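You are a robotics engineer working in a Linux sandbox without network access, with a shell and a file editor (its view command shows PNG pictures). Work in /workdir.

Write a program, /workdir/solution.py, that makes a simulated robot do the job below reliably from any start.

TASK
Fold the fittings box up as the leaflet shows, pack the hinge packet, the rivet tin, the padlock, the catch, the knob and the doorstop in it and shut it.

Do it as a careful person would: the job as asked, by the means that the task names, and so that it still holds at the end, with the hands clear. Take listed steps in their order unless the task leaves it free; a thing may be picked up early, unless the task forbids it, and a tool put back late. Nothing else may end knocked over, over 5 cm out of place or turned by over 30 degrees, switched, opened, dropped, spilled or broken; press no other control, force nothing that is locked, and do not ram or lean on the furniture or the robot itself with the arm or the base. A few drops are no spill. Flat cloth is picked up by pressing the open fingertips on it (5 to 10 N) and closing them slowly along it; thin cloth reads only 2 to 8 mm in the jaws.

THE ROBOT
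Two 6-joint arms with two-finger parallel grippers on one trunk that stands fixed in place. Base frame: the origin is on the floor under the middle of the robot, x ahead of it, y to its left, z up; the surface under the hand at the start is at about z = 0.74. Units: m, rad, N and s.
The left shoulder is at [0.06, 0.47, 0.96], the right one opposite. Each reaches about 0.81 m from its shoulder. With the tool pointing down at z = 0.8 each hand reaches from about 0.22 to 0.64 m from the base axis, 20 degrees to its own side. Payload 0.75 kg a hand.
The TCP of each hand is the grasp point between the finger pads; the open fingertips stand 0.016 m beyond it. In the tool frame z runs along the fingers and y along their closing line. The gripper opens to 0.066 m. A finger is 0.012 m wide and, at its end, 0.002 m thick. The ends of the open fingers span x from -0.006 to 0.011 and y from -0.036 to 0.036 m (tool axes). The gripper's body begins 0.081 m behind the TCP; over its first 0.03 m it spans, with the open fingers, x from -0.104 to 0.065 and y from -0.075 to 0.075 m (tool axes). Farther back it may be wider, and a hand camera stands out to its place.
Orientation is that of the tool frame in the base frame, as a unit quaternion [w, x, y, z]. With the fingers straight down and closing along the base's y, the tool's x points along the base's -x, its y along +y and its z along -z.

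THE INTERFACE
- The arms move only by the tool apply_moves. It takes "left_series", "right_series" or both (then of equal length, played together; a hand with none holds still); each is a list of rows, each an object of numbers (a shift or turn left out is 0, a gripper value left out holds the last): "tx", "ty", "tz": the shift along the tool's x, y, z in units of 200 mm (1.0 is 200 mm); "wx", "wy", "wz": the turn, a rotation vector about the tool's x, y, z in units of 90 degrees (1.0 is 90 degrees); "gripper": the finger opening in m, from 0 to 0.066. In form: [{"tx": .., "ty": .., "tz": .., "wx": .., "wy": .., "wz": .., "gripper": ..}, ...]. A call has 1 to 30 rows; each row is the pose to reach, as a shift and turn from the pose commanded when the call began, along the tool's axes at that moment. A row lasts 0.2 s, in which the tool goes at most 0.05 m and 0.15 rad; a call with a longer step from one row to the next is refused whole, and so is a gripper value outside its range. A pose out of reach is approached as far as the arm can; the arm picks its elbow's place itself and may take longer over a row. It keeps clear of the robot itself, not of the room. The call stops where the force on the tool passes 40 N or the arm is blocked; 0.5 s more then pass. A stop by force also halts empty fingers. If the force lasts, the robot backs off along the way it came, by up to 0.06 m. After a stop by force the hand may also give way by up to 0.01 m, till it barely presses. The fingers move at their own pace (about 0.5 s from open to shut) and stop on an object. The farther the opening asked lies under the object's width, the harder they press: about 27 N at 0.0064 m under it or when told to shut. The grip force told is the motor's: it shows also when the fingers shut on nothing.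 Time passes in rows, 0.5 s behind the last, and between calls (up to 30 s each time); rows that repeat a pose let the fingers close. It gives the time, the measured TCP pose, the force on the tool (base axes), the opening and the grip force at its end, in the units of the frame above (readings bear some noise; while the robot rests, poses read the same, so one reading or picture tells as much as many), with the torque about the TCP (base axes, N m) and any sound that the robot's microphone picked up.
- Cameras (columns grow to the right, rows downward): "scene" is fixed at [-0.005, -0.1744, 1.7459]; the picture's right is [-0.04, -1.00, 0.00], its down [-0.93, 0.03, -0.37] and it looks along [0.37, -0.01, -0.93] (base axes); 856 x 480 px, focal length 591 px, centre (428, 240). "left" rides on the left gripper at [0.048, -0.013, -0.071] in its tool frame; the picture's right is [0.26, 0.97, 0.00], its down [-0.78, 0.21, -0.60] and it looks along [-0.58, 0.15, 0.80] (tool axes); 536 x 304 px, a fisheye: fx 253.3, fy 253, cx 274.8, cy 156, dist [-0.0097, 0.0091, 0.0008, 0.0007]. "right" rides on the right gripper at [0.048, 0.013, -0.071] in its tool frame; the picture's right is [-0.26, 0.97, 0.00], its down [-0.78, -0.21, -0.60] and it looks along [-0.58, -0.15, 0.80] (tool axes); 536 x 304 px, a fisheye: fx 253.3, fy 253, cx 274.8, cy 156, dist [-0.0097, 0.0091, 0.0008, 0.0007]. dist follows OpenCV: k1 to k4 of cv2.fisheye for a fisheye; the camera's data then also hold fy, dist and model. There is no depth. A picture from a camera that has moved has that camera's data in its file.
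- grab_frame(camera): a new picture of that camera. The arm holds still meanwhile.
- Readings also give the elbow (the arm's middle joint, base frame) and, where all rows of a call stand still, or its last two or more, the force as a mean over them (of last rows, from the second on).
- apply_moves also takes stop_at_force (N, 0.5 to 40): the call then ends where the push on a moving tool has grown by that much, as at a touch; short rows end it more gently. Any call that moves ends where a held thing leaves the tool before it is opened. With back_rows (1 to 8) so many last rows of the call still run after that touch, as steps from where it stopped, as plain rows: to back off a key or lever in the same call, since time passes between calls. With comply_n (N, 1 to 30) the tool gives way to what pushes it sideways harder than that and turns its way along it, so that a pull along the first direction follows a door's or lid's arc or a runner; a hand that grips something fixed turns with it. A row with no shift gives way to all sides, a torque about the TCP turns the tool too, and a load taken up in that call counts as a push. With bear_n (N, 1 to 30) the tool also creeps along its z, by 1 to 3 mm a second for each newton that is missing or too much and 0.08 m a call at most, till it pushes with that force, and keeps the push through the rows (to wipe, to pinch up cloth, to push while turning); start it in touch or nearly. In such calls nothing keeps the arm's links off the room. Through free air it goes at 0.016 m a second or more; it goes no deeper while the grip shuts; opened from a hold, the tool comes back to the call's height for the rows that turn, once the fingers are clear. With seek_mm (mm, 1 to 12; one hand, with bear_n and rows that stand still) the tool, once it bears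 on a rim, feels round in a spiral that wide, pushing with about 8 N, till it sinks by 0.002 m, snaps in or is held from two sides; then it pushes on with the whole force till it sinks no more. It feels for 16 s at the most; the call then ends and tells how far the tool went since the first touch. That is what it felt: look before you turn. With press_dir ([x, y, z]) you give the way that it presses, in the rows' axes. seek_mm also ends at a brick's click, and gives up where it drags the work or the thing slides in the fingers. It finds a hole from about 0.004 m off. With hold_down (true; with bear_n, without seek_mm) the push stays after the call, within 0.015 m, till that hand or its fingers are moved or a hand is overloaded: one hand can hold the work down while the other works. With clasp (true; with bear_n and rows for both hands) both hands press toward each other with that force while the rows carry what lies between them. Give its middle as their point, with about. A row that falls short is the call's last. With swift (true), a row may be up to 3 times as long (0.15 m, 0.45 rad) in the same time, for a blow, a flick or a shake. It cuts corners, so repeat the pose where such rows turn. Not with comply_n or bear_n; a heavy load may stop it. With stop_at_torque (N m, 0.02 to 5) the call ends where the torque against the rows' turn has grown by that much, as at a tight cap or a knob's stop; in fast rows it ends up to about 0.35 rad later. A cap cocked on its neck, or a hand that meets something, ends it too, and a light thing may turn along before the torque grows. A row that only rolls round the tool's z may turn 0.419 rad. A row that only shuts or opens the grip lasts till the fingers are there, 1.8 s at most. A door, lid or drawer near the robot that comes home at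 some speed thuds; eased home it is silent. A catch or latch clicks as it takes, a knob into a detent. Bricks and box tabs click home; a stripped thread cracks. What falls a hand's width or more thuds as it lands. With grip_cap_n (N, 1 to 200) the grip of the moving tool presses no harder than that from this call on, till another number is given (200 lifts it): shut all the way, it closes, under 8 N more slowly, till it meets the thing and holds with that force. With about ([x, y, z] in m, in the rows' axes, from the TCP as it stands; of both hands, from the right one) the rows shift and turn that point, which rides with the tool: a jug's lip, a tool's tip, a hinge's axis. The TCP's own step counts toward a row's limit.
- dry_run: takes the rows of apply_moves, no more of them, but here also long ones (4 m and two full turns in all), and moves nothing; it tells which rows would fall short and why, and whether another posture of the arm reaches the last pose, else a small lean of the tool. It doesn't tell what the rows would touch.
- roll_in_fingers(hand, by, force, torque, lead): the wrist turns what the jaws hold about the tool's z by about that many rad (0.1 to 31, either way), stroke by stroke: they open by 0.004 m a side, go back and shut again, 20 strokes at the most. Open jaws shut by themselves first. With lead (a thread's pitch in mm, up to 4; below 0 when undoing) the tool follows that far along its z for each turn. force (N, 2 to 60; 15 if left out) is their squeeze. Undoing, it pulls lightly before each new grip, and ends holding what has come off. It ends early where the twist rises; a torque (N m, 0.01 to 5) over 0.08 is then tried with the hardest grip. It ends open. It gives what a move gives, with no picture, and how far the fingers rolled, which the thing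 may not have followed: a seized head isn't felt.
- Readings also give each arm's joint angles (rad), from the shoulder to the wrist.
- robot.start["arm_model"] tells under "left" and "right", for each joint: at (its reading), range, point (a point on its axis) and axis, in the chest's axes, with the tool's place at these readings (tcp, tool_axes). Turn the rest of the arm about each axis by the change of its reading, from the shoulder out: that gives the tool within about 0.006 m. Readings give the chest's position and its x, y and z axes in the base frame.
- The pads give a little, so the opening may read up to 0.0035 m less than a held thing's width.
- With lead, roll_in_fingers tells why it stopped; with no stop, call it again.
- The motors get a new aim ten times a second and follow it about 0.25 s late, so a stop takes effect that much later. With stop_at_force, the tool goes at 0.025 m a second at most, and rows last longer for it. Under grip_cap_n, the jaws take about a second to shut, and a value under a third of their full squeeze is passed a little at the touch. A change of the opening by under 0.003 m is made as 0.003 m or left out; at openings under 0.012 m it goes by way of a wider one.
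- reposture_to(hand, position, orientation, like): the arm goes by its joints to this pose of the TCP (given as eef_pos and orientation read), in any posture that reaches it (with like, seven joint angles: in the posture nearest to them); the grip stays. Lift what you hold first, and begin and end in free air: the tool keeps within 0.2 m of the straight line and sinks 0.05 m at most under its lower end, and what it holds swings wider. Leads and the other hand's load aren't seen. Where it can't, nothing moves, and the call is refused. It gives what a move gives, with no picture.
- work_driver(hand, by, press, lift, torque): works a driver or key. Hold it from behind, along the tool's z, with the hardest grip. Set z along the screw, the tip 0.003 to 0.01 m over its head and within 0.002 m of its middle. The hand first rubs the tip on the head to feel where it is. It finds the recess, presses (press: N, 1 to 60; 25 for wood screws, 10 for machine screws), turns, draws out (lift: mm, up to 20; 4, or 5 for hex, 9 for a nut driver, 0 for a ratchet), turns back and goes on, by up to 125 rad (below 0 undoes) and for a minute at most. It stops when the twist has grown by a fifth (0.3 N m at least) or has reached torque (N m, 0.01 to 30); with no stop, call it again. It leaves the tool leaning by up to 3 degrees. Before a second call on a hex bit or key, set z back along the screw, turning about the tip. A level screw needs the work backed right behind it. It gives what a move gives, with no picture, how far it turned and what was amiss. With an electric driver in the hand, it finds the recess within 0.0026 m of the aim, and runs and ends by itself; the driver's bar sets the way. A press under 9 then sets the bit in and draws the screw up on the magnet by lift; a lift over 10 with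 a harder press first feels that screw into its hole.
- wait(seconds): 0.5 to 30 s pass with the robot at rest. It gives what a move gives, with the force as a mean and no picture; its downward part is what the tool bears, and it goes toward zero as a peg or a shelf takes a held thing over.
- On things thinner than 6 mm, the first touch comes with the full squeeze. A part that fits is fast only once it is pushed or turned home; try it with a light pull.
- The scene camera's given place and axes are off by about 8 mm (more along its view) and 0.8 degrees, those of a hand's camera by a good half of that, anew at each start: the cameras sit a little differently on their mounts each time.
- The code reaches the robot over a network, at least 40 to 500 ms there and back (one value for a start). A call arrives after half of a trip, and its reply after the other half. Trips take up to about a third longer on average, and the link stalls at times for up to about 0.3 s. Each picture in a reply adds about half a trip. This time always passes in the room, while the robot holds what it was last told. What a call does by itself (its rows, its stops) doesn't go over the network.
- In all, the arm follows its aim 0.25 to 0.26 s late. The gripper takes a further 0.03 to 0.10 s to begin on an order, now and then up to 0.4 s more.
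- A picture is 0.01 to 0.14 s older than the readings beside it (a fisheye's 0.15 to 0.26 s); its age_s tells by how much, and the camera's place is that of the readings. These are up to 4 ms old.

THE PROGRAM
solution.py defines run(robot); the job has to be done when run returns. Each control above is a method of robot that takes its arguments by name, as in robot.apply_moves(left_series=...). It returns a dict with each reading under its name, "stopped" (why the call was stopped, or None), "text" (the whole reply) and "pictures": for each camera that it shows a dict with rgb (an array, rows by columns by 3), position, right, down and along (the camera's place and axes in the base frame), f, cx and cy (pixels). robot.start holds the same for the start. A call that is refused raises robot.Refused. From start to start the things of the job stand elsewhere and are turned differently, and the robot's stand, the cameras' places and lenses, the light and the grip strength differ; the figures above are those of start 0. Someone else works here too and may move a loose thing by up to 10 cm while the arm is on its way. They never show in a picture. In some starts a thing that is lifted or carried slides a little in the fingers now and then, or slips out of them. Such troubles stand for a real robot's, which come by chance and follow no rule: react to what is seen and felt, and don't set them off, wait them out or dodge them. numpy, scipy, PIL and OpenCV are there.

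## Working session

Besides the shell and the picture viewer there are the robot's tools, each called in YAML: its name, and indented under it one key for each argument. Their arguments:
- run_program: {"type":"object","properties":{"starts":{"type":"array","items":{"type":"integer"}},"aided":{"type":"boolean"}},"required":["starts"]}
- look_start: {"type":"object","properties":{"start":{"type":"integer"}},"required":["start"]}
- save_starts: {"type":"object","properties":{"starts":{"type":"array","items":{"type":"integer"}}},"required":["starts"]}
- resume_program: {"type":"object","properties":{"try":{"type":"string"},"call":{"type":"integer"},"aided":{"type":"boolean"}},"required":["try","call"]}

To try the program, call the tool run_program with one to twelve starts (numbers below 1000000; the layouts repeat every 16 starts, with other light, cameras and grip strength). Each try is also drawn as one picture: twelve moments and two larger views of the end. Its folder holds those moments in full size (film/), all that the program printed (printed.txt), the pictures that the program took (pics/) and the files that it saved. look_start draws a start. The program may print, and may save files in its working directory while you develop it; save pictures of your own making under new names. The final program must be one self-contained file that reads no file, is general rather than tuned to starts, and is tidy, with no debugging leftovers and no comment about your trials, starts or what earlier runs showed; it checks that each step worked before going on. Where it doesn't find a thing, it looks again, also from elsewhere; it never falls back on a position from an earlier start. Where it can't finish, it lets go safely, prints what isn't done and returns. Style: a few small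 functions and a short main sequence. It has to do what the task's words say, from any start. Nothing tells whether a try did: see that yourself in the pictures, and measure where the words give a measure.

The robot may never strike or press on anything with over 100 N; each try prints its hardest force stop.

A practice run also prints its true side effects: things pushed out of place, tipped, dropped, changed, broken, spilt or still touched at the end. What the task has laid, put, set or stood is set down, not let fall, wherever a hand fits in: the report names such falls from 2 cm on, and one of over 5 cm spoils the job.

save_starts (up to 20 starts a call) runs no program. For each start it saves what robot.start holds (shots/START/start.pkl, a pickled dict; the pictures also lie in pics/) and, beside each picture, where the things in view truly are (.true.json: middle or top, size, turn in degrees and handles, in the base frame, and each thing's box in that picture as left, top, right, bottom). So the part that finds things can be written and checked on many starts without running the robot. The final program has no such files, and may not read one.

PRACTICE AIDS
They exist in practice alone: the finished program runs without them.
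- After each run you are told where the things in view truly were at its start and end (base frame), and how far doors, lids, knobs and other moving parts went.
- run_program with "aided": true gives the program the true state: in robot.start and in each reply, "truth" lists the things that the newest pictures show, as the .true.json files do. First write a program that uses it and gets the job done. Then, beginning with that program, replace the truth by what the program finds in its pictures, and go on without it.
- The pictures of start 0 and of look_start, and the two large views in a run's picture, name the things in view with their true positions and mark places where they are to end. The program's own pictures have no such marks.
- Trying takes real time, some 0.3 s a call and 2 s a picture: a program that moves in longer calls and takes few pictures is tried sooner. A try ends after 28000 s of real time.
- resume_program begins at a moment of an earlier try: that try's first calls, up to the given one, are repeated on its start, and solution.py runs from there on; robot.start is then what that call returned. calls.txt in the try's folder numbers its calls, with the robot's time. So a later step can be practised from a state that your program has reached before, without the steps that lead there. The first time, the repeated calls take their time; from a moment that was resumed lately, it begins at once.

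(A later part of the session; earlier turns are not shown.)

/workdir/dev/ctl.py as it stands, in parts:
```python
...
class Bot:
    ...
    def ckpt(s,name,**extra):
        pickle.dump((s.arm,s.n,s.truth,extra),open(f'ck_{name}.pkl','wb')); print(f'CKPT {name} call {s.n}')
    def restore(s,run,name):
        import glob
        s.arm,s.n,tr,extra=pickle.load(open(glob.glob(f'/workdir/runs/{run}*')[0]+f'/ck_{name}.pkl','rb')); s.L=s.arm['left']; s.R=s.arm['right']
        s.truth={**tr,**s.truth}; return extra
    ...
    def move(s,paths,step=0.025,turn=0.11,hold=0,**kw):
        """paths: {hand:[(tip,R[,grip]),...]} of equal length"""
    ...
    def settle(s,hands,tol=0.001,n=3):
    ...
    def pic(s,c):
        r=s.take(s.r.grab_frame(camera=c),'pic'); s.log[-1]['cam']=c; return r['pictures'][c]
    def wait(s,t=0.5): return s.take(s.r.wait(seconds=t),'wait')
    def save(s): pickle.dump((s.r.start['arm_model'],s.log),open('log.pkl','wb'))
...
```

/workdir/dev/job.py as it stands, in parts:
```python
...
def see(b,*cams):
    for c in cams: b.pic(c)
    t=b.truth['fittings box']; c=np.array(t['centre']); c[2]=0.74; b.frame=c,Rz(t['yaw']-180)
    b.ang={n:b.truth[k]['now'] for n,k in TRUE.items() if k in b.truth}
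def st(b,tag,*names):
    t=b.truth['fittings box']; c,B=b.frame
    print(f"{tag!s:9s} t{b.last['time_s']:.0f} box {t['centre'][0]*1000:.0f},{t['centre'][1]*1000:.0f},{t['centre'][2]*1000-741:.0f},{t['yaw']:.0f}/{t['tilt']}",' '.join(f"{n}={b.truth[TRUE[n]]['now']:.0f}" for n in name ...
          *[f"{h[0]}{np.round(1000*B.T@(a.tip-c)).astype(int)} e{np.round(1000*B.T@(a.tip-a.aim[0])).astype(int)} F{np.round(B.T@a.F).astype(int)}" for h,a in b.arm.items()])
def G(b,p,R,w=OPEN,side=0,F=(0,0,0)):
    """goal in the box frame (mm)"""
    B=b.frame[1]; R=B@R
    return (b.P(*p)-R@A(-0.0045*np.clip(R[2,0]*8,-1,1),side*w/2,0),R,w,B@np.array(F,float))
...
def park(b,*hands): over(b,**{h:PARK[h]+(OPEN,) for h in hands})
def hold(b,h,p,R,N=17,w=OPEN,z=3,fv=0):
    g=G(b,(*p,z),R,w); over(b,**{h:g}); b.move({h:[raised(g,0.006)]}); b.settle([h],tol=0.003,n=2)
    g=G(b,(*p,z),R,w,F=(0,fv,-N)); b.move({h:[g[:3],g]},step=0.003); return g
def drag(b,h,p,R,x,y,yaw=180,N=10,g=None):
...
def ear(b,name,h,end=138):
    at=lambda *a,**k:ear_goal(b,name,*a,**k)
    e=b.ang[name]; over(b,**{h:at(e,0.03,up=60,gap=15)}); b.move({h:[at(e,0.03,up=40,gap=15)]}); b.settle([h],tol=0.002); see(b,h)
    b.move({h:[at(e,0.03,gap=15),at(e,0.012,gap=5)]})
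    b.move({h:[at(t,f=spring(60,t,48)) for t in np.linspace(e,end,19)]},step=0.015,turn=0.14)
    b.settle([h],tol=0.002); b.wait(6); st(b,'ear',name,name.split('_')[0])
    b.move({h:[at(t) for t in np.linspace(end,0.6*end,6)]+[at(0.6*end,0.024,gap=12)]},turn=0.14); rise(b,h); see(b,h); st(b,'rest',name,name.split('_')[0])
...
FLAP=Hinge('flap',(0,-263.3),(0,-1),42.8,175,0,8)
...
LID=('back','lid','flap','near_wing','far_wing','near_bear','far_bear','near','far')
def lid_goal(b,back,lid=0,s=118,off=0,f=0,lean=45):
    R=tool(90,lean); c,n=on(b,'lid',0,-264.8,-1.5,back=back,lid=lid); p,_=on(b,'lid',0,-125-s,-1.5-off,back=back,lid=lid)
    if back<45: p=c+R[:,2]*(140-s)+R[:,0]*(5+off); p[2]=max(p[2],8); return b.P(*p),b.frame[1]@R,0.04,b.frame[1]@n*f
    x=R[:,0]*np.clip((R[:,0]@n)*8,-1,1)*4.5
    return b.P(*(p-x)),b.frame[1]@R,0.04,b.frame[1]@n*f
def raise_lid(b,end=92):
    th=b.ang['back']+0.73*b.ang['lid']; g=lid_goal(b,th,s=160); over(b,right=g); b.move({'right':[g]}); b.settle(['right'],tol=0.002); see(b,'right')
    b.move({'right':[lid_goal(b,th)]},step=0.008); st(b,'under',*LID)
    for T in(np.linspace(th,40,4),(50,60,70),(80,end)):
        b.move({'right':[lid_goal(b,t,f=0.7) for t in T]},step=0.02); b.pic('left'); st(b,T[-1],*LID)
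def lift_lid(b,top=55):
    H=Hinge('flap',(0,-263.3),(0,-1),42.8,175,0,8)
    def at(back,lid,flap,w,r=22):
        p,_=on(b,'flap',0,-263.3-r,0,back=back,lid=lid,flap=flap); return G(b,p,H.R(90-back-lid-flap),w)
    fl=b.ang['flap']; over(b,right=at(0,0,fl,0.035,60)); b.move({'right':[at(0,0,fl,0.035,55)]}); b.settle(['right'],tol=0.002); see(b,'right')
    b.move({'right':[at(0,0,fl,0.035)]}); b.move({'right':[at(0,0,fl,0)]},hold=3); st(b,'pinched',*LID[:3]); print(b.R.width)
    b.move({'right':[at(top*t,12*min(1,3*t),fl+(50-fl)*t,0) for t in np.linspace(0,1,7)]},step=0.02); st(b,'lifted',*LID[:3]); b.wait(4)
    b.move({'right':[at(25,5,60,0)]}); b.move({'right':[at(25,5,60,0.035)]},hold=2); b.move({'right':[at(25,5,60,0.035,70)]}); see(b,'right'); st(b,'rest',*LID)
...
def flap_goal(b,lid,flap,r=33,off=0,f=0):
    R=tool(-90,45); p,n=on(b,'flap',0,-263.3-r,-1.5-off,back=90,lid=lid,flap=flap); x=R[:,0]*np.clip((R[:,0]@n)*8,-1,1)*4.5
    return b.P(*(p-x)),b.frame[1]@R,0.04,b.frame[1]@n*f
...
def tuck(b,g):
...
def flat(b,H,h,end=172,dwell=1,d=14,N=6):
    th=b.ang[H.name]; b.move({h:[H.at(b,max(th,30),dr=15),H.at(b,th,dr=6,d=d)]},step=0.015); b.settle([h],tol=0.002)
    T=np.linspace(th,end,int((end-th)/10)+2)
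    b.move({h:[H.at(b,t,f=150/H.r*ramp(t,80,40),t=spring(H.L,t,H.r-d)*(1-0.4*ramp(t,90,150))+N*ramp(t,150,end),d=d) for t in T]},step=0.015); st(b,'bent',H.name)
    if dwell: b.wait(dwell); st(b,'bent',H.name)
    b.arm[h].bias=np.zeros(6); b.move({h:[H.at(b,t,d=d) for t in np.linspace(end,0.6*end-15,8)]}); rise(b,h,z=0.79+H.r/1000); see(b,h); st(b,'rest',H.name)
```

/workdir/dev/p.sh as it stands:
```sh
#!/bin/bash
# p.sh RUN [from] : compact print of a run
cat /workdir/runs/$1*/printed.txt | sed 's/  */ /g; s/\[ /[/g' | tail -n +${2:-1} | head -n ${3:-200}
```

resume_program:
  try: "044_start3"
  call: 190
  aided: true

```text
start 3: the program ran to its end; ended at 412 s after 87 calls; force stops 0; side effects: order box lid is still touched; picture: runs/051_start3/film.png
truly, at the start (base frame, m): fittings box middle [0.431, 0.046, 0.741], turned 175.0 degrees; hinge packet middle [0.342, -0.304, 0.75], turned -164.0 degrees; fittings box inside top [0.431, 0.045, 0.743], turned 175.0 degrees; rivet tin middle [0.45, -0.361, 0.75], turned 37.0 degrees; padlock middle [0.686, -0.288, 0.748], turned 63.0 degrees; catch middle [0.304, 0.286, 0.748], turned -53.0 degrees; knob middle [0.542, 0.375, 0.752], turned 35.0 degrees; doorstop middle [0.468, 0.294, 0.751], turned -63.0 degrees; fittings box right front ear middle [0.318, 0.157, 0.741], turned to -0.0 degrees (shut 90.0, open 0.0); fittings box inner wall middle [0.445, 0.203, 0.741], turned to -0.0 degrees (shut 90.0, open 0.0); fittings box wall top middle [0.442, 0.174, 0.741], turned to -0.0 degrees (shut 90.0, open 0.0); fittings box front wall middle [0.44, 0.146, 0.741], turned to -0.0 degrees (shut 90.0, open 0.0); fittings box right lid wing middle [0.302, -0.14, 0.741], turned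 to 0.0 degrees (shut 90.0, open 0.0); fittings box lid middle [0.413, -0.147, 0.741], turned to 0.0 degrees (shut 90.0, open 0.0); fittings box right back ear middle [0.3, -0.041, 0.741], turned to 0.0 degrees (shut 90.0, open 0.0); fittings box right side middle [0.309, 0.058, 0.741], turned to 0.0 degrees (shut 90.0, open 0.0)
truly, at the end (base frame, m): fittings box middle [0.392, 0.124, 0.742], turned 179.0 degrees; hinge packet middle [0.342, -0.304, 0.75], turned -164.0 degrees; fittings box inside top [0.392, 0.123, 0.743], turned 179.0 degrees; rivet tin middle [0.45, -0.361, 0.75], turned 37.0 degrees; padlock middle [0.686, -0.288, 0.748], turned 63.0 degrees; catch middle [0.304, 0.286, 0.748], turned -53.0 degrees; knob middle [0.542, 0.375, 0.752], turned 35.0 degrees; doorstop middle [0.468, 0.294, 0.751], turned -63.0 degrees; fittings box lid middle [0.388, -0.07, 0.741], turned to 0.1 degrees (shut 90.0, open 0.0); fittings box lid flap middle [0.385, -0.158, 0.75], turned to 22.8 degrees (shut 90.0, open 0.0); fittings box back wall middle [0.39, 0.025, 0.741], turned to -0.1 degrees (shut 90.0, open 0.0); fittings box right lid wing middle [0.299, -0.071, 0.76], turned to 101.4 degrees (shut 90.0, open 0.0); fittings box left lid wing middle [0.479, -0.075, 0.761], turned to 90.1 degrees (shut 90.0, open 0.0); fittings box left back ear middle [0.487, 0.023, 0.767], turned to -0.5 degrees (shut 90.0, open 0.0); fittings box right back ear middle [0.29, 0.027, 0.767], turned to -5.6 degrees (shut 90.0, open 0.0); fittings box left side middle [0.489, 0.122, 0.767], turned to 88.8 degrees (shut 90.0, open 0.0)
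truly, parts that move: fittings box right front ear turns from 90 (shut) to 0 (open) degrees: -0 at the start, -0 to 96.6 on the way, 89.6 at the end; fittings box inner wall turns from 90 (shut) to 0 (open) degrees: -0 at the start, -0 to 109.8 on the way, 96.5 at the end; fittings box wall top turns from 90 (shut) to 0 (open) degrees: -0 at the start, -0 to 96.2 on the way, 82.6 at the end; fittings box front wall turns from 90 (shut) to 0 (open) degrees: -0 at the start, -0 to 90 on the way, 89.5 at the end; fittings box right lid wing turns from 90 (shut) to 0 (open) degrees: 0 at the start, 0 to 172 on the way, 101.4 at the end; fittings box lid turns from 90 (shut) to 0 (open) degrees: 0 at the start, -0.4 to 0.1 on the way, 0.1 at the end; fittings box right back ear turns from 90 (shut) to 0 (open) degrees: 0 at the start, -5.6 to 0 on the way, -5.6 at the end; fittings box right side turns from 90 (shut) to 0 (open) degrees: 0 at the start, 0 to 88.8 on the way, 88.8 at the end
  99 -207    5] e[-4 -6 -1] F[26  9 -7]
pried     t312 box 391,118,1,178/0 far_wing=11 l[ -31 -183    7] e[-1 -2  1] F[-6  1 20] r[  57 -186   27] e[-37  15  -8] F[ 6  5 -2]
set       t313 box 391,119,1,178/0 far_wing=11 l[ -31 -181    7] e[-2 -2  1] F[-2 -3 23] r[ 107 -194   43] e[ 0  0 -1] F[-14  -9   2]
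bent      t319 box 391,118,1,177/0 far_wing=172 l[ -32 -181    7] e[-3 -2  1] F[ 0 -4 23] r[  48 -204   12] e[-3 -3 -4] F[ 7  6 18]
rest      t322 box 391,118,1,177/0 far_wing=90 l[ -29 -180    7] e[-3 -2  1] F[ 0 -2 25] r[  69 -196  102] e[1 3 9] F[ 1  1 -6]
in        t346 box 391,121,1,178/0 near_wing=2 l[  29 -179    6] e[-1  2  0] F[10 -7 22] r[-101 -200    6] e[2 1 1] F[-16 -11   2]
pried     t348 box 391,122,1,178/0 near_wing=0 l[  29 -179    6] e[-1  2  0] F[10 -6 25] r[ -60 -209   38] e[33 -9  5] F[ 0  0 -8]
set       t349 box 391,122,1,178/0 near_wing=0 l[  26 -183    6] e[0 2 0] F[-7  9 27] r[-109 -199   46] e[-1  3  3] F[ 4 10 -7]
in        t356 box 392,122,1,178/0 near_wing=1 l[  26 -183    6] e[-1  3  0] F[11 -8 25] r[-104 -205    2] e[-1 -5 -3] F[-17 -13   2]
pried     t358 box 393,123,1,178/0 near_wing=69 l[  28 -182    6] e[1 4 0] F[ 8 -4 26] r[ -75 -204   38] e[18 -3  5] F[-3  5 -5]
set       t360 box 393,123,1,178/0 near_wing=34 l[  26 -183    6] e[1 4 0] F[-6  8 26] r[-106 -202   45] e[1 0 2] F[ 4 11 -6]
bent      t365 box 393,123,1,178/0 near_wing=172 l[  27 -183    6] e[2 4 0] F[-4  6 23] r[ -49 -206   13] e[ 2 -5 -2] F[ -5 -10  16]
bent      t370 box 393,123,1,178/0 near_wing=172 l[  27 -183    6] e[2 4 0] F[-2  2 23] r[ -49 -205   13] e[ 2 -5 -2] F[-6 -9 17]
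rest      t374 box 393,123,1,178/0 near_wing=101 l[  27 -183    6] e[2 4 0] F[-2  4 23] r[ -61 -200  103] e[ 3  1 10] F[-1  1 -7]
in        t396 box 393,123,1,178/0 flap=0 l[  -1 -164    7] e[0 1 1] F[ 2  4 19] r[   5 -270    5] e[1 3 0] F[ -6 -17   0]
pried     t398 box 393,123,1,178/0 flap=0 l[  -1 -164    7] e[0 1 1] F[ 0  2 22] r[  -7 -234   41] e[-11  30   8] F[-1 -1 -7]
set       t399 box 393,124,1,178/0 flap=0 l[   0 -166    6] e[0 1 0] F[-1 -3 26] r[   7 -276   44] e[1 2 2] F[ 7  9 -7]
in        t408 box 392,124,1,179/0 flap=0 l[   1 -166    7] e[1 1 0] F[ 1  3 20] r[   7 -270    6] e[3 3 2] F[ -5 -18   2]
pried     t410 box 392,124,1,179/0 flap=52 l[   1 -166    7] e[1 1 0] F[ 2  1 21] r[   7 -253   40] e[ 3 11  7] F[ 1 -8 -3]
set       t411 box 392,124,1,179/0 flap=23 l[  -1 -166    6] e[1 2 0] F[ 0  0 28] r[   1 -277   43] e[ 0 -1  1] F[ 8  9 -7]
CKPT wings call 277
```

```bash
cd /workdir; cat > solution.py <<'E'
import sys; sys.path.insert(0,'/workdir/dev')
from job import *
def run(robot):
    b=Bot(robot); b.__dict__.update(b.restore('051','wings')); g=b.g
    flat(b,FLAP,'right',dwell=5)
    park(b,'right'); drag(b,'left',None,None,0.39,0.015,g=g,N=17); see(b,'left')
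    g=hold(b,'left',(0,69),HL,z=55,fv=-3); see(b,'left')
    for n in('near_bear','far_bear'): ear(b,n,'right',146)
    b.ckpt('bears',frame=b.frame,ang=b.ang,g=g)
    lift_lid(b)
    b.ckpt('lifted',frame=b.frame,ang=b.ang,g=g)
    raise_lid(b)
    for T in((10,20,30),(40,),(50,)):
        b.move({'right':[lid_goal(b,90,t,f=1.5) for t in T]},step=0.015); b.pic('left'); st(b,T[-1],*LID)
    b.move({'left':[g[:3],G(b,(0,150,90),HL,0.04)]})
    for t in(60,68,74,80,90):
        b.move({'right':[lid_goal(b,90,t,f=2)]},step=0.01); b.pic('left'); st(b,t,*LID)
    b.move({'right':[lid_goal(b,90,90,f=12)]},step=0.006); b.pic('left'); st(b,'home',*LID); b.wait(6)
    b.move({'right':[lid_goal(b,90,90,off=60)]},step=0.01); b.pic('left'); st(b,'free',*LID); b.wait(10); b.pic('left'); st(b,'free',*LID)
    park(b,'left','right'); b.pic('scene'); st(b,'end',*LID)
    b.save()
E
```

```text
(no output)
```

resume_program:
  try: "051_start3"
  call: 277
  aided: true

```text
start 3: the program crashed; ended at 433 s after 10 calls; force stops 1, the hardest at 40 N; side effects: order box lid is still touched; picture: runs/052_start3/film.png
truly, at the start (base frame, m): fittings box middle [0.431, 0.046, 0.741], turned 175.0 degrees; hinge packet middle [0.342, -0.304, 0.75], turned -164.0 degrees; fittings box inside top [0.431, 0.045, 0.743], turned 175.0 degrees; rivet tin middle [0.45, -0.361, 0.75], turned 37.0 degrees; padlock middle [0.686, -0.288, 0.748], turned 63.0 degrees; catch middle [0.304, 0.286, 0.748], turned -53.0 degrees; knob middle [0.542, 0.375, 0.752], turned 35.0 degrees; doorstop middle [0.468, 0.294, 0.751], turned -63.0 degrees; fittings box right front ear middle [0.318, 0.157, 0.741], turned to -0.0 degrees (shut 90.0, open 0.0); fittings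 box inner wall middle [0.445, 0.203, 0.741], turned to -0.0 degrees (shut 90.0, open 0.0); fittings box wall top middle [0.442, 0.174, 0.741], turned to -0.0 degrees (shut 90.0, open 0.0); fittings box front wall middle [0.44, 0.146, 0.741], turned to -0.0 degrees (shut 90.0, open 0.0); fittings box right lid wing middle [0.302, -0.14, 0.741], turned to 0.0 degrees (shut 90.0, open 0.0); fittings box lid middle [0.413, -0.147, 0.741], turned to 0.0 degrees (shut 90.0, open 0.0); fittings box right back ear middle [0.3, -0.041, 0.741], turned to 0.0 degrees (shut 90.0, open 0.0); fittings box right side middle [0.309, 0.058, 0.741], turned to 0.0 degrees (shut 90.0, open 0.0)
truly, at the end (base frame, m): fittings box middle [0.392, 0.079, 0.742], turned -179.0 degrees; hinge packet middle [0.342, -0.304, 0.75], turned -164.0 degrees; rivet tin middle [0.45, -0.361, 0.75], turned 37.0 degrees; padlock middle [0.686, -0.288, 0.748], turned 63.0 degrees; catch middle [0.304, 0.286, 0.748], turned -53.0 degrees; knob middle [0.542, 0.375, 0.752], turned 35.0 degrees; doorstop middle [0.468, 0.294, 0.751], turned -63.0 degrees; fittings box lid middle [0.394, -0.115, 0.741], turned to 0.0 degrees (shut 90.0, open 0.0); fittings box back wall middle [0.393, -0.021, 0.741], turned to -0.0 degrees (shut 90.0, open 0.0); fittings box right lid wing middle [0.306, -0.119, 0.76], turned to 101.3 degrees (shut 90.0, open 0.0); fittings box left lid wing middle [0.486, -0.117, 0.761], turned to 90.0 degrees (shut 90.0, open 0.0); fittings box lid flap middle [0.395, -0.18, 0.762], turned to 101.3 degrees (shut 90.0, open 0.0); fittings box left back ear middle [0.49, -0.019, 0.767], turned to -0.5 degrees (shut 90.0, open 0.0); fittings box right back ear middle [0.293, -0.021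, 0.767], turned to -5.6 degrees (shut 90.0, open 0.0); fittings box left side middle [0.489, 0.08, 0.767], turned to 88.8 degrees (shut 90.0, open 0.0); fittings box right side middle [0.295, 0.078, 0.767], turned to 88.8 degrees (shut 90.0, open 0.0)
truly, parts that move: fittings box right front ear turns from 90 (shut) to 0 (open) degrees: -0 at the start, -0 to 89.6 on the way, 89.6 at the end; fittings box inner wall turns from 90 (shut) to 0 (open) degrees: -0 at the start, -0 to 96.5 on the way, 96.5 at the end; fittings box wall top turns from 90 (shut) to 0 (open) degrees: -0 at the start, -0 to 82.6 on the way, 82.6 at the end; fittings box front wall turns from 90 (shut) to 0 (open) degrees: -0 at the start, -0 to 89.5 on the way, 89.5 at the end; fittings box right lid wing turns from 90 (shut) to 0 (open) degrees: 0 at the start, 0 to 172 on the way, 101.3 at the end; fittings box lid turns from 90 (shut) to 0 (open) degrees: 0 at the start, 0 to 0.2 on the way, 0 at the end; fittings box right back ear turns from 90 (shut) to 0 (open) degrees: 0 at the start, -5.6 to 0 on the way, -5.6 at the end; fittings box right side turns from 90 (shut) to 0 (open) degrees: 0 at the start, 0 to 88.8 on the way, 88.8 at the end
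bent      t417 box 392,124,1,179/0 flap=172 l[  -1 -166    6] e[1 2 0] F[-1  0 27] r[   0 -222   11] e[-5  0 -3] F[-4 -5 14]
bent      t422 box 392,124,1,179/0 flap=172 l[  -1 -166    6] e[1 2 0] F[-1  1 28] r[   0 -222   10] e[-5  0 -3] F[-3 -5 14]
rest      t426 box 392,124,1,179/0 flap=101 l[  -1 -166    6] e[1 2 0] F[-1  1 28] r[   6 -232  104] e[ 2  3 11] F[ 1  1 -8]
   !! stops so far: 1, the hardest at 40 N
   !! stopped in row 8 (left hand): the force on the tool passed its limit at 40 N (the readings are from after the stop); the commanded pose is now the measured one
Traceback (most recent call last):
  File "solution.py", line 6, in run
    park(b,'right'); drag(b,'left',None,None,0.39,0.015,g=g,N=17); see(b,'left')
                     ~~~~^^^^^^^^^^^^^^^^^^^^^^^^^^^^^^^^^^^^^^^^
  File "/workdir/dev/job.py", line 44, in drag
    b.move({h:[(a.aim[0],a.aim[1],g[2],g[3]+f),(tip,R,g[2],g[3]+f)]},step=0.012,turn=0.05)
    ~~~~~~^^^^^^^^^^^^^^^^^^^^^^^^^^^^^^^^^^^^^^^^^^^^^^^^^^^^^^^^^^^^^^^^^^^^^^^^^^^^^^^^
  File "/workdir/dev/ctl.py", line 85, in move
    return s.play(seq,**kw)
           ~~~~~~^^^^^^^^^^
  File "/workdir/dev/ctl.py", line 118, in play
    if r['stopped'] or 'out of reach' in r['text']: s.save(); raise RuntimeError('stopped')
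                                                              ^^^^^^^^^^^^^^^^^^^^^^^^^^^^^
RuntimeError: stopped
```

```bash
cd /workdir; sed -i "s/drag(b,'left',None,None,0.39,0.015,g=g,N=17)/drag(b,'left',None,None,0.39,0.015,g=g[:3]+(-8*Z,),N=8)/" solution.py
```

```text
(no output)
```

resume_program:
  try: "051_start3"
  call: 277
  aided: true

```text
start 3: the program ran to its end; ended at 584 s after 98 calls; force stops 0; side effects: none; picture: runs/053_start3/film.png
truly, at the start (base frame, m): fittings box middle [0.431, 0.046, 0.741], turned 175.0 degrees; hinge packet middle [0.342, -0.304, 0.75], turned -164.0 degrees; fittings box inside top [0.431, 0.045, 0.743], turned 175.0 degrees; rivet tin middle [0.45, -0.361, 0.75], turned 37.0 degrees; padlock middle [0.686, -0.288, 0.748], turned 63.0 degrees; catch middle [0.304, 0.286, 0.748], turned -53.0 degrees; knob middle [0.542, 0.375, 0.752], turned 35.0 degrees; doorstop middle [0.468, 0.294, 0.751], turned -63.0 degrees; fittings box right front ear middle [0.318, 0.157, 0.741], turned to -0.0 degrees (shut 90.0, open 0.0); fittings box inner wall middle [0.445, 0.203, 0.741], turned to -0.0 degrees (shut 90.0, open 0.0); fittings box wall top middle [0.442, 0.174, 0.741], turned to -0.0 degrees (shut 90.0, open 0.0); fittings box front wall middle [0.44, 0.146, 0.741], turned to -0.0 degrees (shut 90.0, open 0.0); fittings box right lid wing middle [0.302, -0.14, 0.741], turned to 0.0 degrees (shut 90.0, open 0.0); fittings box lid middle [0.413, -0.147, 0.741], turned to 0.0 degrees (shut 90.0, open 0.0); fittings box right back ear middle [0.3, -0.041, 0.741], turned to 0.0 degrees (shut 90.0, open 0.0); fittings box right side middle [0.309, 0.058, 0.741], turned to 0.0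 degrees (shut 90.0, open 0.0)
truly, at the end (base frame, m): fittings box middle [0.39, 0.034, 0.741], turned 178.0 degrees; hinge packet middle [0.338, -0.304, 0.75], turned -163.0 degrees; fittings box inside top [0.39, 0.032, 0.743], turned 178.0 degrees; rivet tin middle [0.45, -0.361, 0.75], turned 37.0 degrees; padlock middle [0.686, -0.288, 0.748], turned 63.0 degrees; catch middle [0.304, 0.286, 0.748], turned -53.0 degrees; knob middle [0.542, 0.375, 0.752], turned 35.0 degrees; doorstop middle [0.468, 0.294, 0.751], turned -63.0 degrees; blue hose tail middle [0.363, 0.475, 0.773], turned -90.0 degrees; red hose tail middle [0.439, 0.475, 0.773], turned -90.0 degrees; fittings box wall top middle [0.392, 0.105, 0.793], turned to 83.3 degrees (shut 90.0, open 0.0); fittings box right front ear middle [0.325, 0.107, 0.767], turned to 89.6 degrees (shut 90.0, open 0.0); fittings box front wall middle [0.392, 0.108, 0.767], turned to 89.5 degrees (shut 90.0, open 0.0); fittings box inner wall middle [0.392, 0.101, 0.768], turned to 95.9 degrees (shut 90.0, open 0.0); fittings box lid middle [0.387, -0.049, 0.847], turned to 57.2 degrees (shut 90.0, open 0.0); fittings box lid flap middle [0.388, -0.023, 0.933], turned to -8.8 degrees (shut 90.0, open 0.0)
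truly, parts that move: fittings box right front ear turns from 90 (shut) to 0 (open) degrees: -0 at the start, -0 to 89.7 on the way, 89.6 at the end; fittings box inner wall turns from 90 (shut) to 0 (open) degrees: -0 at the start, -0 to 96.5 on the way, 95.9 at the end; fittings box wall top turns from 90 (shut) to 0 (open) degrees: -0 at the start, -0 to 83.3 on the way, 83.3 at the end; fittings box front wall turns from 90 (shut) to 0 (open) degrees: -0 at the start, -0 to 90.5 on the way, 89.5 at the end; fittings box right lid wing turns from 90 (shut) to 0 (open) degrees: 0 at the start, 0 to 101.4 on the way, 100.4 at the end; fittings box lid turns from 90 (shut) to 0 (open) degrees: 0 at the start, -0.3 to 95.7 on the way, 57.2 at the end; fittings box right back ear turns from 90 (shut) to 0 (open) degrees: 0 at the start, -5.6 to 146.5 on the way, 84 at the end; fittings box right side turns from 90 (shut) to 0 (open) degrees: 0 at the start, 0 to 89.8 on the way, 89.8 at the end
_bear=84 far_bear=84 near=89 far=89 l[-2 67 57] e[-2  1 -1] F[ 0  1 25] r[  0 -77 166] e[ 0 -4 -1] F[-8 -9  2]
30        t541 box 389,20,2,-180/1 back=-0 lid=25 flap=79 near_wing=101 far_wing=90 near_bear=84 far_bear=84 near=89 far=89 l[-2 67 57] e[-2  1 -1] F[ 0  1 25] r[  0 -24 153] e[ 0 -4  1] F[ -6 -10   3]
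40        t543 box 389,20,2,-180/1 back=-0 lid=36 flap=79 near_wing=101 far_wing=90 near_bear=84 far_bear=84 near=89 far=89 l[-2 67 57] e[-2  1 -1] F[-1  2 26] r[  0  -5 141] e[ 0 -4  0] F[ -7 -10   3]
50        t544 box 389,20,3,-180/2 back=-0 lid=47 flap=79 near_wing=101 far_wing=90 near_bear=84 far_bear=84 near=89 far=89 l[-2 67 57] e[-2  1 -1] F[ 0  2 27] r[  1  12 129] e[ 1 -5 -2] F[ -9 -11   2]
60        t548 box 389,28,0,179/0 back=90 lid=55 flap=79 near_wing=101 far_wing=90 near_bear=84 far_bear=84 near=89 far=89 l[  1 147  93] e[1 0 0] F[ 8 -5 -7] r[  2  26 115] e[ 2 -5 -1] F[-8 -9  4]
68        t549 box 389,27,0,179/0 back=90 lid=65 flap=79 near_wing=101 far_wing=90 near_bear=84 far_bear=84 near=89 far=89 l[  0 147  93] e[0 0 0] F[ 8 -4 -7] r[  1  33 100] e[ 1 -5 -1] F[-6 -9  5]
74        t550 box 389,27,0,179/0 back=90 lid=72 flap=79 near_wing=101 far_wing=90 near_bear=84 far_bear=84 near=89 far=89 l[  0 147  93] e[0 0 0] F[ 7 -4 -6] r[ 1 38 88] e[ 1 -4 -2] F[-7 -8  5]
80        t552 box 390,28,0,179/0 back=90 lid=78 flap=70 near_wing=101 far_wing=90 near_bear=84 far_bear=84 near=89 far=89 l[  0 147  94] e[0 0 0] F[ 6 -4 -6] r[ 2 41 77] e[ 2 -4  0] F[ -9 -10   5]
90        t553 box 391,30,0,179/0 back=90 lid=86 flap=32 near_wing=101 far_wing=90 near_bear=84 far_bear=84 near=89 far=89 l[  0 147  94] e[0 0 0] F[ 7 -4 -6] r[ 3 45 63] e[ 3 -2  6] F[ -7 -11  12]
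home      t554 box 391,29,0,179/0 back=88 lid=92 flap=-21 near_wing=101 far_wing=90 near_bear=84 far_bear=84 near=89 far=89 l[  0 147  94] e[0 0 1] F[ 6 -4 -7] r[ 2 43 58] e[ 2 -4  1] F[ 4  4 17]
free      t563 box 388,32,0,178/0 back=84 lid=66 flap=-9 near_wing=100 far_wing=89 near_bear=84 far_bear=84 near=90 far=90 l[ -1 147  95] e[-1  0  1] F[ 4 -2 -5] r[  1  43 116] e[ 1 -4 -1] F[-1  2 -7]
free      t574 box 388,32,0,178/0 back=84 lid=65 flap=-9 near_wing=100 far_wing=89 near_bear=84 far_bear=84 near=90 far=90 l[ -1 147  96] e[-1  0  2] F[ 3 -2 -4] r[  2  45 121] e[ 2 -2  4] F[ 3  3 -4]
end       t584 box 390,34,0,178/0 back=83 lid=57 flap=-9 near_wing=100 far_wing=89 near_bear=84 far_bear=84 near=90 far=90 l[-58 400 243] e[1 0 3] F[ 6 -2  0] r[ -59 -439  244] e[0 1 4] F[10  1  1]
```

```bash
cd /workdir; dev/p.sh 053 | head -20; python3 dev/mos.py 053 '-16:' 4 0.75
```

```text
bent t417 box 392,124,1,179/0 flap=172 l[-1 -165 6] e[1 2 0] F[0 0 26] r[0 -222 10] e[-5 0 -3] F[-3 -4 12]
bent t422 box 392,124,1,179/0 flap=172 l[-1 -165 6] e[1 2 0] F[0 -1 29] r[0 -222 10] e[-5 0 -4] F[-2 -4 14]
rest t426 box 392,124,1,179/0 flap=101 l[-1 -165 6] e[1 2 0] F[-2 1 28] r[6 -232 104] e[2 3 11] F[-1 0 -8]
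dragged t435 box 391,20,1,-179/0 l[1 -164 8] e[10 4 2] F[14 -14 2] r[-61 -437 246] e[-1 -2 6] F[5 1 1]
ear t470 box 389,20,0,-180/0 near_bear=144 near=89 l[-3 66 57] e[-2 1 -1] F[0 1 24] r[-74 -28 26] e[-1 0 2] F[1 -3 4]
rest t474 box 389,20,1,-180/0 near_bear=84 near=89 l[-2 66 57] e[-2 1 -1] F[0 1 25] r[-45 -75 100] e[1 -2 0] F[1 1 -6]
ear t498 box 389,20,1,-180/0 far_bear=146 far=89 l[-2 66 57] e[-2 1 -1] F[0 1 25] r[74 -29 24] e[0 -1 0] F[11 14 -5]
rest t503 box 389,20,1,-180/0 far_bear=84 far=89 l[-3 66 57] e[-2 1 -1] F[0 1 25] r[47 -76 99] e[-1 -3 -1] F[0 0 -7]
CKPT bears call 322
pinched t510 box 389,20,1,-180/0 back=-0 lid=0 flap=101 l[-3 66 57] e[-2 1 -1] F[1 0 25] r[4 -258 22] e[0 1 -1] F[1 2 5]
0.002
lifted t514 box 389,20,2,-180/1 back=-0 lid=13 flap=52 l[-2 67 57] e[-2 1 -1] F[0 2 26] r[5 -149 190] e[0 -2 0] F[-11 -16 -2]
rest t523 box 389,20,1,-180/0 back=-0 lid=-0 flap=78 near_wing=101 far_wing=90 near_bear=84 far_bear=84 near=89 far=89 l[-2 67 57] e[-2 1 -1] F[-1 0 25] r[4 -241 164] e[0 -1 2] F[0 1 -6]
CKPT lifted call 334
under t533 box 389,20,1,-180/0 back=-0 lid=-0 flap=78 near_wing=101 far_wing=90 near_bear=84 far_bear=84 near=89 far=89 l[-2 67 57] e[-2 1 -1] F[1 1 25] r[-7 -255 6] e[-7 -2 -2] F[-7 -3 5]
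40.0 t536 box 389,20,1,-180/0 back=-0 lid=4 flap=78 near_wing=101 far_wing=90 near_bear=84 far_bear=84 near=89 far=89 l[-2 67 57] e[-2 1 -1] F[1 2 26] r[-3 -213 103] e[-3 -3 -1] F[-1 0 -8]
70 t538 box 389,20,2,-180/1 back=-0 lid=9 flap=79 near_wing=101 far_wing=90 near_bear=84 far_bear=84 near=89 far=89 l[-2 67 57] e[-2 1 -1] F[-1 2 26] r[-1 -142 153] e[-1 -6 -3] F[-8 -7 2]
92 t540 box 389,20,2,-180/2 back=-0 lid=9 flap=79 near_wing=101 far_wing=90 near_bear=84 far_bear=84 near=89 far=89 l[-2 67 57] e[-2 1 -1] F[0 1 25] r[0 -77 166] e[0 -4 -1] F[-8 -9 2]
30 t541 box 389,20,2,-180/1 back=-0 lid=25 flap=79 near_wing=101 far_wing=90 near_bear=84 far_bear=84 near=89 far=89 l[-2 67 57] e[-2 1 -1] F[0 1 25] r[0 -24 153] e[0 -4 1] F[-6 -10 3]
40 t543 box 389,20,2,-180/1 back=-0 lid=36 flap=79 near_wing=101 far_wing=90 near_bear=84 far_bear=84 near=89 far=89 l[-2 67 57] e[-2 1 -1] F[-1 2 26] r[0 -5 141] e[0 -4 0] F[-7 -10 3]
```

View /workdir/tmp/a.png

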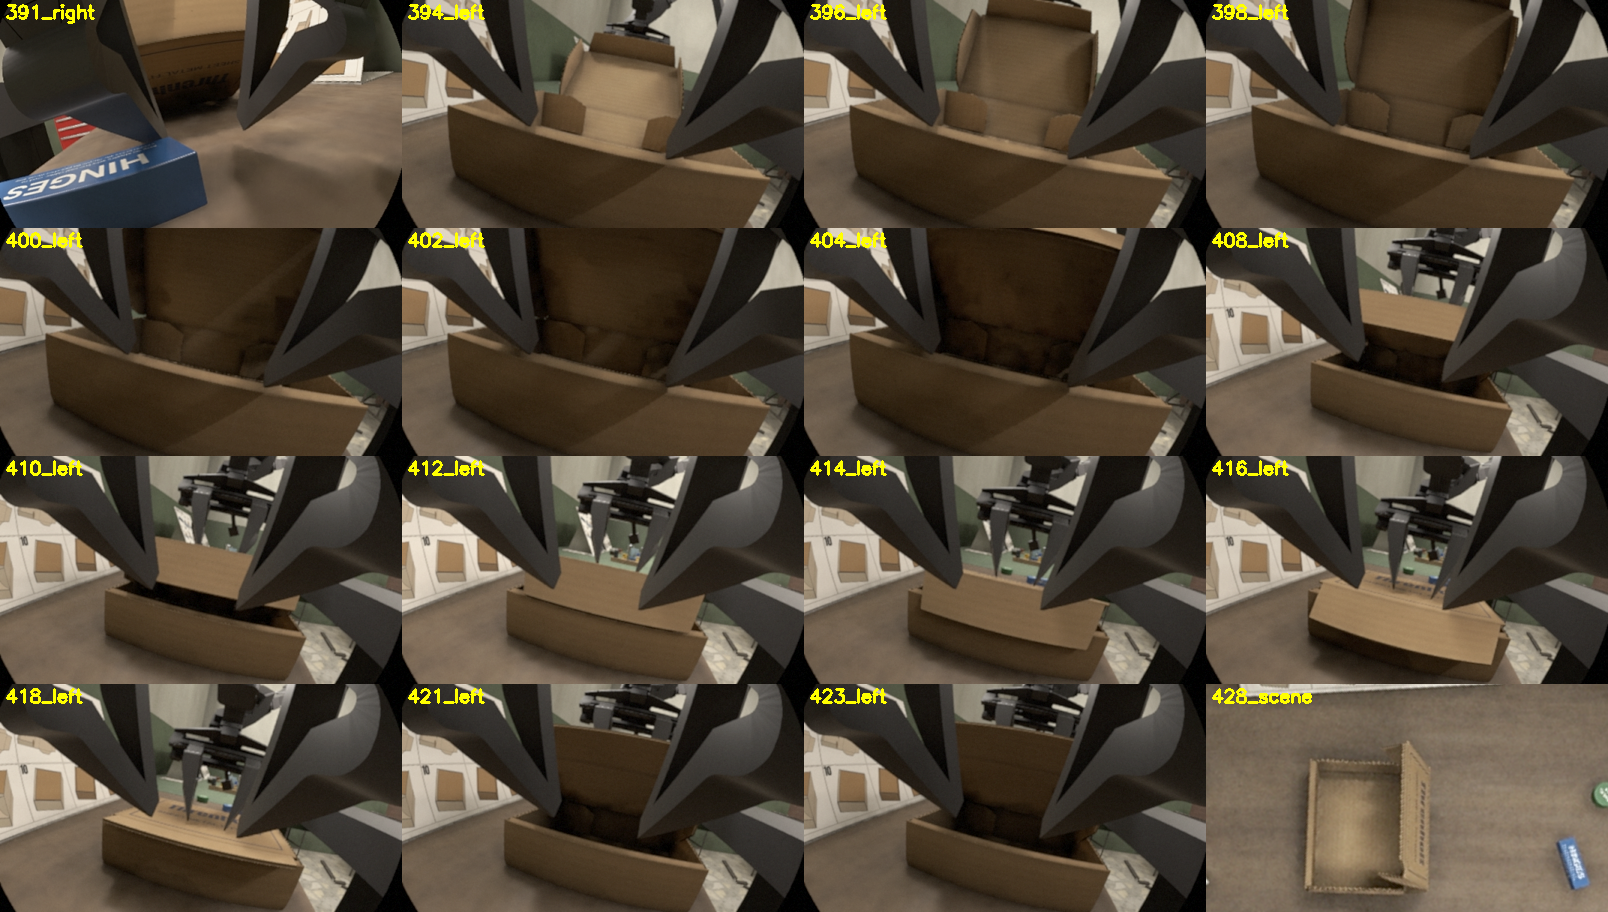

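```bash
cd /workdir; cat > solution.py <<'E'
import sys; sys.path.insert(0,'/workdir/dev')
from job import *
def run(robot):
    b=Bot(robot); b.__dict__.update(b.restore('053','lifted')); g=b.g
    raise_lid(b)
    b.move({'right':[lid_goal(b,90,t,f=1.5) for t in(10,20,30,40,50)]},step=0.015); b.pic('left'); st(b,50,*LID)
    b.ckpt('half',frame=b.frame,ang=b.ang,g=g)
    tuck(b,g); park(b,'left','right'); b.pic('scene'); st(b,'end',*LID)
    b.save()
E
```

```text
(no output)
```

resume_program:
  try: "053_start3"
  call: 334
  aided: true

```text
start 3: the program ran to its end; ended at 591 s after 45 calls; force stops 0; side effects: none; picture: runs/054_start3/film.png
truly, at the start (base frame, m): fittings box middle [0.431, 0.046, 0.741], turned 175.0 degrees; hinge packet middle [0.342, -0.304, 0.75], turned -164.0 degrees; fittings box inside top [0.431, 0.045, 0.743], turned 175.0 degrees; rivet tin middle [0.45, -0.361, 0.75], turned 37.0 degrees; padlock middle [0.686, -0.288, 0.748], turned 63.0 degrees; catch middle [0.304, 0.286, 0.748], turned -53.0 degrees; knob middle [0.542, 0.375, 0.752], turned 35.0 degrees; doorstop middle [0.468, 0.294, 0.751], turned -63.0 degrees; fittings box right front ear middle [0.318, 0.157, 0.741], turned to -0.0 degrees (shut 90.0, open 0.0); fittings box inner wall middle [0.445, 0.203, 0.741], turned to -0.0 degrees (shut 90.0, open 0.0); fittings box wall top middle [0.442, 0.174, 0.741], turned to -0.0 degrees (shut 90.0, open 0.0); fittings box front wall middle [0.44, 0.146, 0.741], turned to -0.0 degrees (shut 90.0, open 0.0); fittings box right lid wing middle [0.302, -0.14, 0.741], turned to 0.0 degrees (shut 90.0, open 0.0); fittings box lid middle [0.413, -0.147, 0.741], turned to 0.0 degrees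 (shut 90.0, open 0.0); fittings box right back ear middle [0.3, -0.041, 0.741], turned to 0.0 degrees (shut 90.0, open 0.0); fittings box right side middle [0.309, 0.058, 0.741], turned to 0.0 degrees (shut 90.0, open 0.0)
truly, at the end (base frame, m): fittings box middle [0.39, 0.049, 0.741], turned 180.0 degrees; hinge packet middle [0.339, -0.304, 0.75], turned -164.0 degrees; fittings box inside top [0.39, 0.048, 0.743], turned 180.0 degrees; rivet tin middle [0.45, -0.361, 0.75], turned 37.0 degrees; padlock middle [0.686, -0.288, 0.748], turned 63.0 degrees; catch middle [0.304, 0.286, 0.748], turned -53.0 degrees; knob middle [0.542, 0.375, 0.752], turned 35.0 degrees; doorstop middle [0.468, 0.294, 0.751], turned -63.0 degrees; blue hose tail middle [0.363, 0.475, 0.773], turned -90.0 degrees; red hose tail middle [0.439, 0.475, 0.773], turned -90.0 degrees; fittings box wall top middle [0.39, 0.12, 0.793], turned to 83.1 degrees (shut 90.0, open 0.0); fittings box right front ear middle [0.323, 0.121, 0.767], turned to 89.6 degrees (shut 90.0, open 0.0); fittings box front wall middle [0.391, 0.124, 0.767], turned to 89.5 degrees (shut 90.0, open 0.0); fittings box inner wall middle [0.39, 0.117, 0.768], turned to 96.1 degrees (shut 90.0, open 0.0); fittings box lid middle [0.39, -0.034, 0.847], turned to 56.3 degrees (shut 90.0, open 0.0); fittings box lid flap middle [0.39, 0.007, 0.903], turned to 97.5 degrees (shut 90.0, open 0.0)
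truly, parts that move: fittings box right front ear turns from 90 (shut) to 0 (open) degrees: -0 at the start, -0 to 89.6 on the way, 89.6 at the end; fittings box inner wall turns from 90 (shut) to 0 (open) degrees: -0 at the start, -0 to 96.5 on the way, 96.1 at the end; fittings box wall top turns from 90 (shut) to 0 (open) degrees: -0 at the start, -0 to 83.1 on the way, 83.1 at the end; fittings box front wall turns from 90 (shut) to 0 (open) degrees: -0 at the start, -0 to 90.5 on the way, 89.5 at the end; fittings box right lid wing turns from 90 (shut) to 0 (open) degrees: 0 at the start, 0 to 101.4 on the way, 101.2 at the end; fittings box lid turns from 90 (shut) to 0 (open) degrees: 0 at the start, -0.3 to 92.6 on the way, 56.3 at the end; fittings box right back ear turns from 90 (shut) to 0 (open) degrees: 0 at the start, -5.6 to 146.5 on the way, 84 at the end; fittings box right side turns from 90 (shut) to 0 (open) degrees: 0 at the start, 0 to 89.6 on the way, 89.5 at the end
389,20,2,-180/2 back=-0 lid=9 flap=79 near_wing=101 far_wing=90 near_bear=84 far_bear=84 near=89 far=89 l[-2 67 57] e[-2  1 -1] F[ 0  2 26] r[  -1 -142  155] e[-1 -6 -2] F[-8 -6  1]
92        t540 box 389,20,3,-180/2 back=-0 lid=9 flap=79 near_wing=101 far_wing=90 near_bear=84 far_bear=84 near=89 far=89 l[-2 67 57] e[-2  1 -2] F[-1  1 26] r[  0 -78 168] e[ 0 -5  0] F[-8 -8  1]
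50        t542 box 389,20,3,-180/2 back=-0 lid=46 flap=79 near_wing=101 far_wing=90 near_bear=84 far_bear=84 near=89 far=89 l[-2 67 57] e[-2  1 -1] F[-1  1 26] r[  1  12 130] e[ 1 -5 -1] F[ -9 -11   3]
CKPT half call 349
62        t547 box 388,31,0,179/0 back=90 lid=57 flap=79 near_wing=101 far_wing=90 near_bear=84 far_bear=84 near=89 far=89 l[  0 104 131] e[ 1 -1  3] F[ 1 -1 -7] r[  1  22 114] e[0 0 2] F[-4 -6  4]
at        t549 box 388,31,0,180/0 back=90 lid=57 flap=79 l[ 2 82 97] e[ 0  0 -1] F[0 0 2] r[  1  22 114] e[0 0 2] F[-4 -5  5]
98.9      t551 box 388,32,0,180/0 back=90 lid=57 flap=100 l[-4 62 81] e[-4 -2 -3] F[-7  8  2] r[  2  22 114] e[1 1 2] F[-3 -6  6]
98.9      t552 box 388,32,0,180/0 back=90 lid=57 flap=100 l[-3 61 81] e[-3 -2 -3] F[-5  7  2] r[  2  22 114] e[1 1 2] F[-3 -5  5]
115       t554 box 389,32,1,180/0 back=90 lid=56 flap=113 l[-3 53 78] e[-3 -1 -3] F[-8  9  0] r[  2  22 114] e[1 1 2] F[-3 -5  6]
71        t556 box 388,37,0,-180/0 back=90 lid=69 flap=126 l[-2 57 63] e[-2 -4  2] F[2 1 4] r[ 1 37 95] e[ 1 -3 -1] F[ -6 -12   5]
78        t557 box 389,37,0,-180/0 back=90 lid=75 flap=132 l[-1 60 61] e[-1 -1 -1] F[2 1 1] r[ 2 42 83] e[ 2 -2  1] F[ -8 -12   8]
left      t559 box 389,37,0,-180/0 back=90 lid=77 flap=98 l[ -1 106  84] e[-1  0  0] F[ 8 -6 -7] r[ 1 42 79] e[ 1 -2 -2] F[-5 -8  4]
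home      t561 box 388,36,0,-180/0 back=90 lid=93 flap=98 near_wing=101 far_wing=90 near_bear=84 far_bear=84 near=90 far=89 l[ -1 107  84] e[-1  0  0] F[ 8 -5 -7] r[-1 41 51] e[-1 -6 -6] F[-3 -3 16]
free      t570 box 390,49,0,180/0 back=85 lid=73 flap=98 near_wing=101 far_wing=90 near_bear=84 far_bear=84 near=90 far=89 l[ -2 107  84] e[-2  0  1] F[ 4 -3 -5] r[ 1 46 96] e[ 1 -1 -1] F[ 0  0 -8]
free      t581 box 390,49,0,180/0 back=85 lid=71 flap=98 near_wing=101 far_wing=90 near_bear=84 far_bear=84 near=90 far=89 l[ -2 107  85] e[-2  1  2] F[ 3 -2 -4] r[  1  47 101] e[1 0 4] F[ 3  4 -5]
end       t591 box 390,49,0,180/0 back=85 lid=56 flap=98 near_wing=101 far_wing=90 near_bear=84 far_bear=84 near=90 far=89 l[-58 389 243] e[0 0 3] F[ 8 -1  1] r[ -58 -451  246] e[0 0 6] F[9 1 1]
```

```bash
cd /workdir; cat >> dev/job.py <<'E'
def tuck(b,g):
    b.move({'left':[g[:3],G(b,(0,125,100),HL,0.04),G(b,(0,115,125),HL,0.04)]}); b.settle(['right'],tol=0.002); see(b,'left'); st(b,62,*LID)
    fl=b.ang['flap']; lid=b.ang['lid']; b.move({'left':[flap_goal(b,lid,fl,off=12)]}); b.settle(['left'],tol=0.002); see(b,'left'); st(b,'at',*LID[:3])
    for T in((fl,fl+10,fl+20),(90,),(100,110)):
        b.move({'left':[flap_goal(b,lid,t,f=3) for t in T]},step=0.008); b.pic('left'); st(b,T[-1],*LID[:3])
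    b.move({'left':[flap_goal(b,71,106,f=3)],'right':[lid_goal(b,90,72,f=2)]},step=0.006); b.pic('left'); st(b,71,*LID[:3])
    b.move({'right':[lid_goal(b,90,77,f=3)]},step=0.006); b.pic('left'); st(b,78,*LID[:3])
    b.move({'left':[G(b,(0,110,80),HL,0.04)]},step=0.01); b.pic('left'); st(b,'left',*LID[:3])
    b.move({'right':[lid_goal(b,90,90,f=4),lid_goal(b,90,90,f=12)]},step=0.006); b.pic('left'); st(b,'home',*LID); b.wait(6)
    b.move({'right':[lid_goal(b,90,90,off=60)]},step=0.01); b.pic('left'); st(b,'free',*LID); b.wait(10); b.pic('left'); st(b,'free',*LID)
E
cat > solution.py <<'E'
import sys; sys.path.insert(0,'/workdir/dev')
from job import *
def run(robot):
    b=Bot(robot); b.__dict__.update(b.restore('051','wings')); g=b.g
    flat(b,FLAP,'right',end=112,dwell=3,N=0)
    park(b,'right'); drag(b,'left',None,None,0.39,0.03,g=g[:3]+(-8*Z,),N=8); see(b,'left')
    g=hold(b,'left',(0,69),HL,z=55,fv=-3,w=0.04); see(b,'left')
    for n in('near_bear','far_bear'): ear(b,n,'right',146)
    lift_lid(b)
    b.ckpt('lifted',frame=b.frame,ang=b.ang,g=g)
    raise_lid(b)
    b.move({'right':[lid_goal(b,90,t,f=1.5) for t in(10,20,30,40,50,62)]},step=0.015); b.pic('left'); st(b,50,*LID)
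    b.ckpt('half',frame=b.frame,ang=b.ang,g=g)
    tuck(b,g); park(b,'left','right'); b.pic('scene'); st(b,'end',*LID)
    b.save()
E
sed -i 's/+N\*ramp(t,150,end)/+N*ramp(t,150,172)/' dev/job.py
```

```text
(no output)
```

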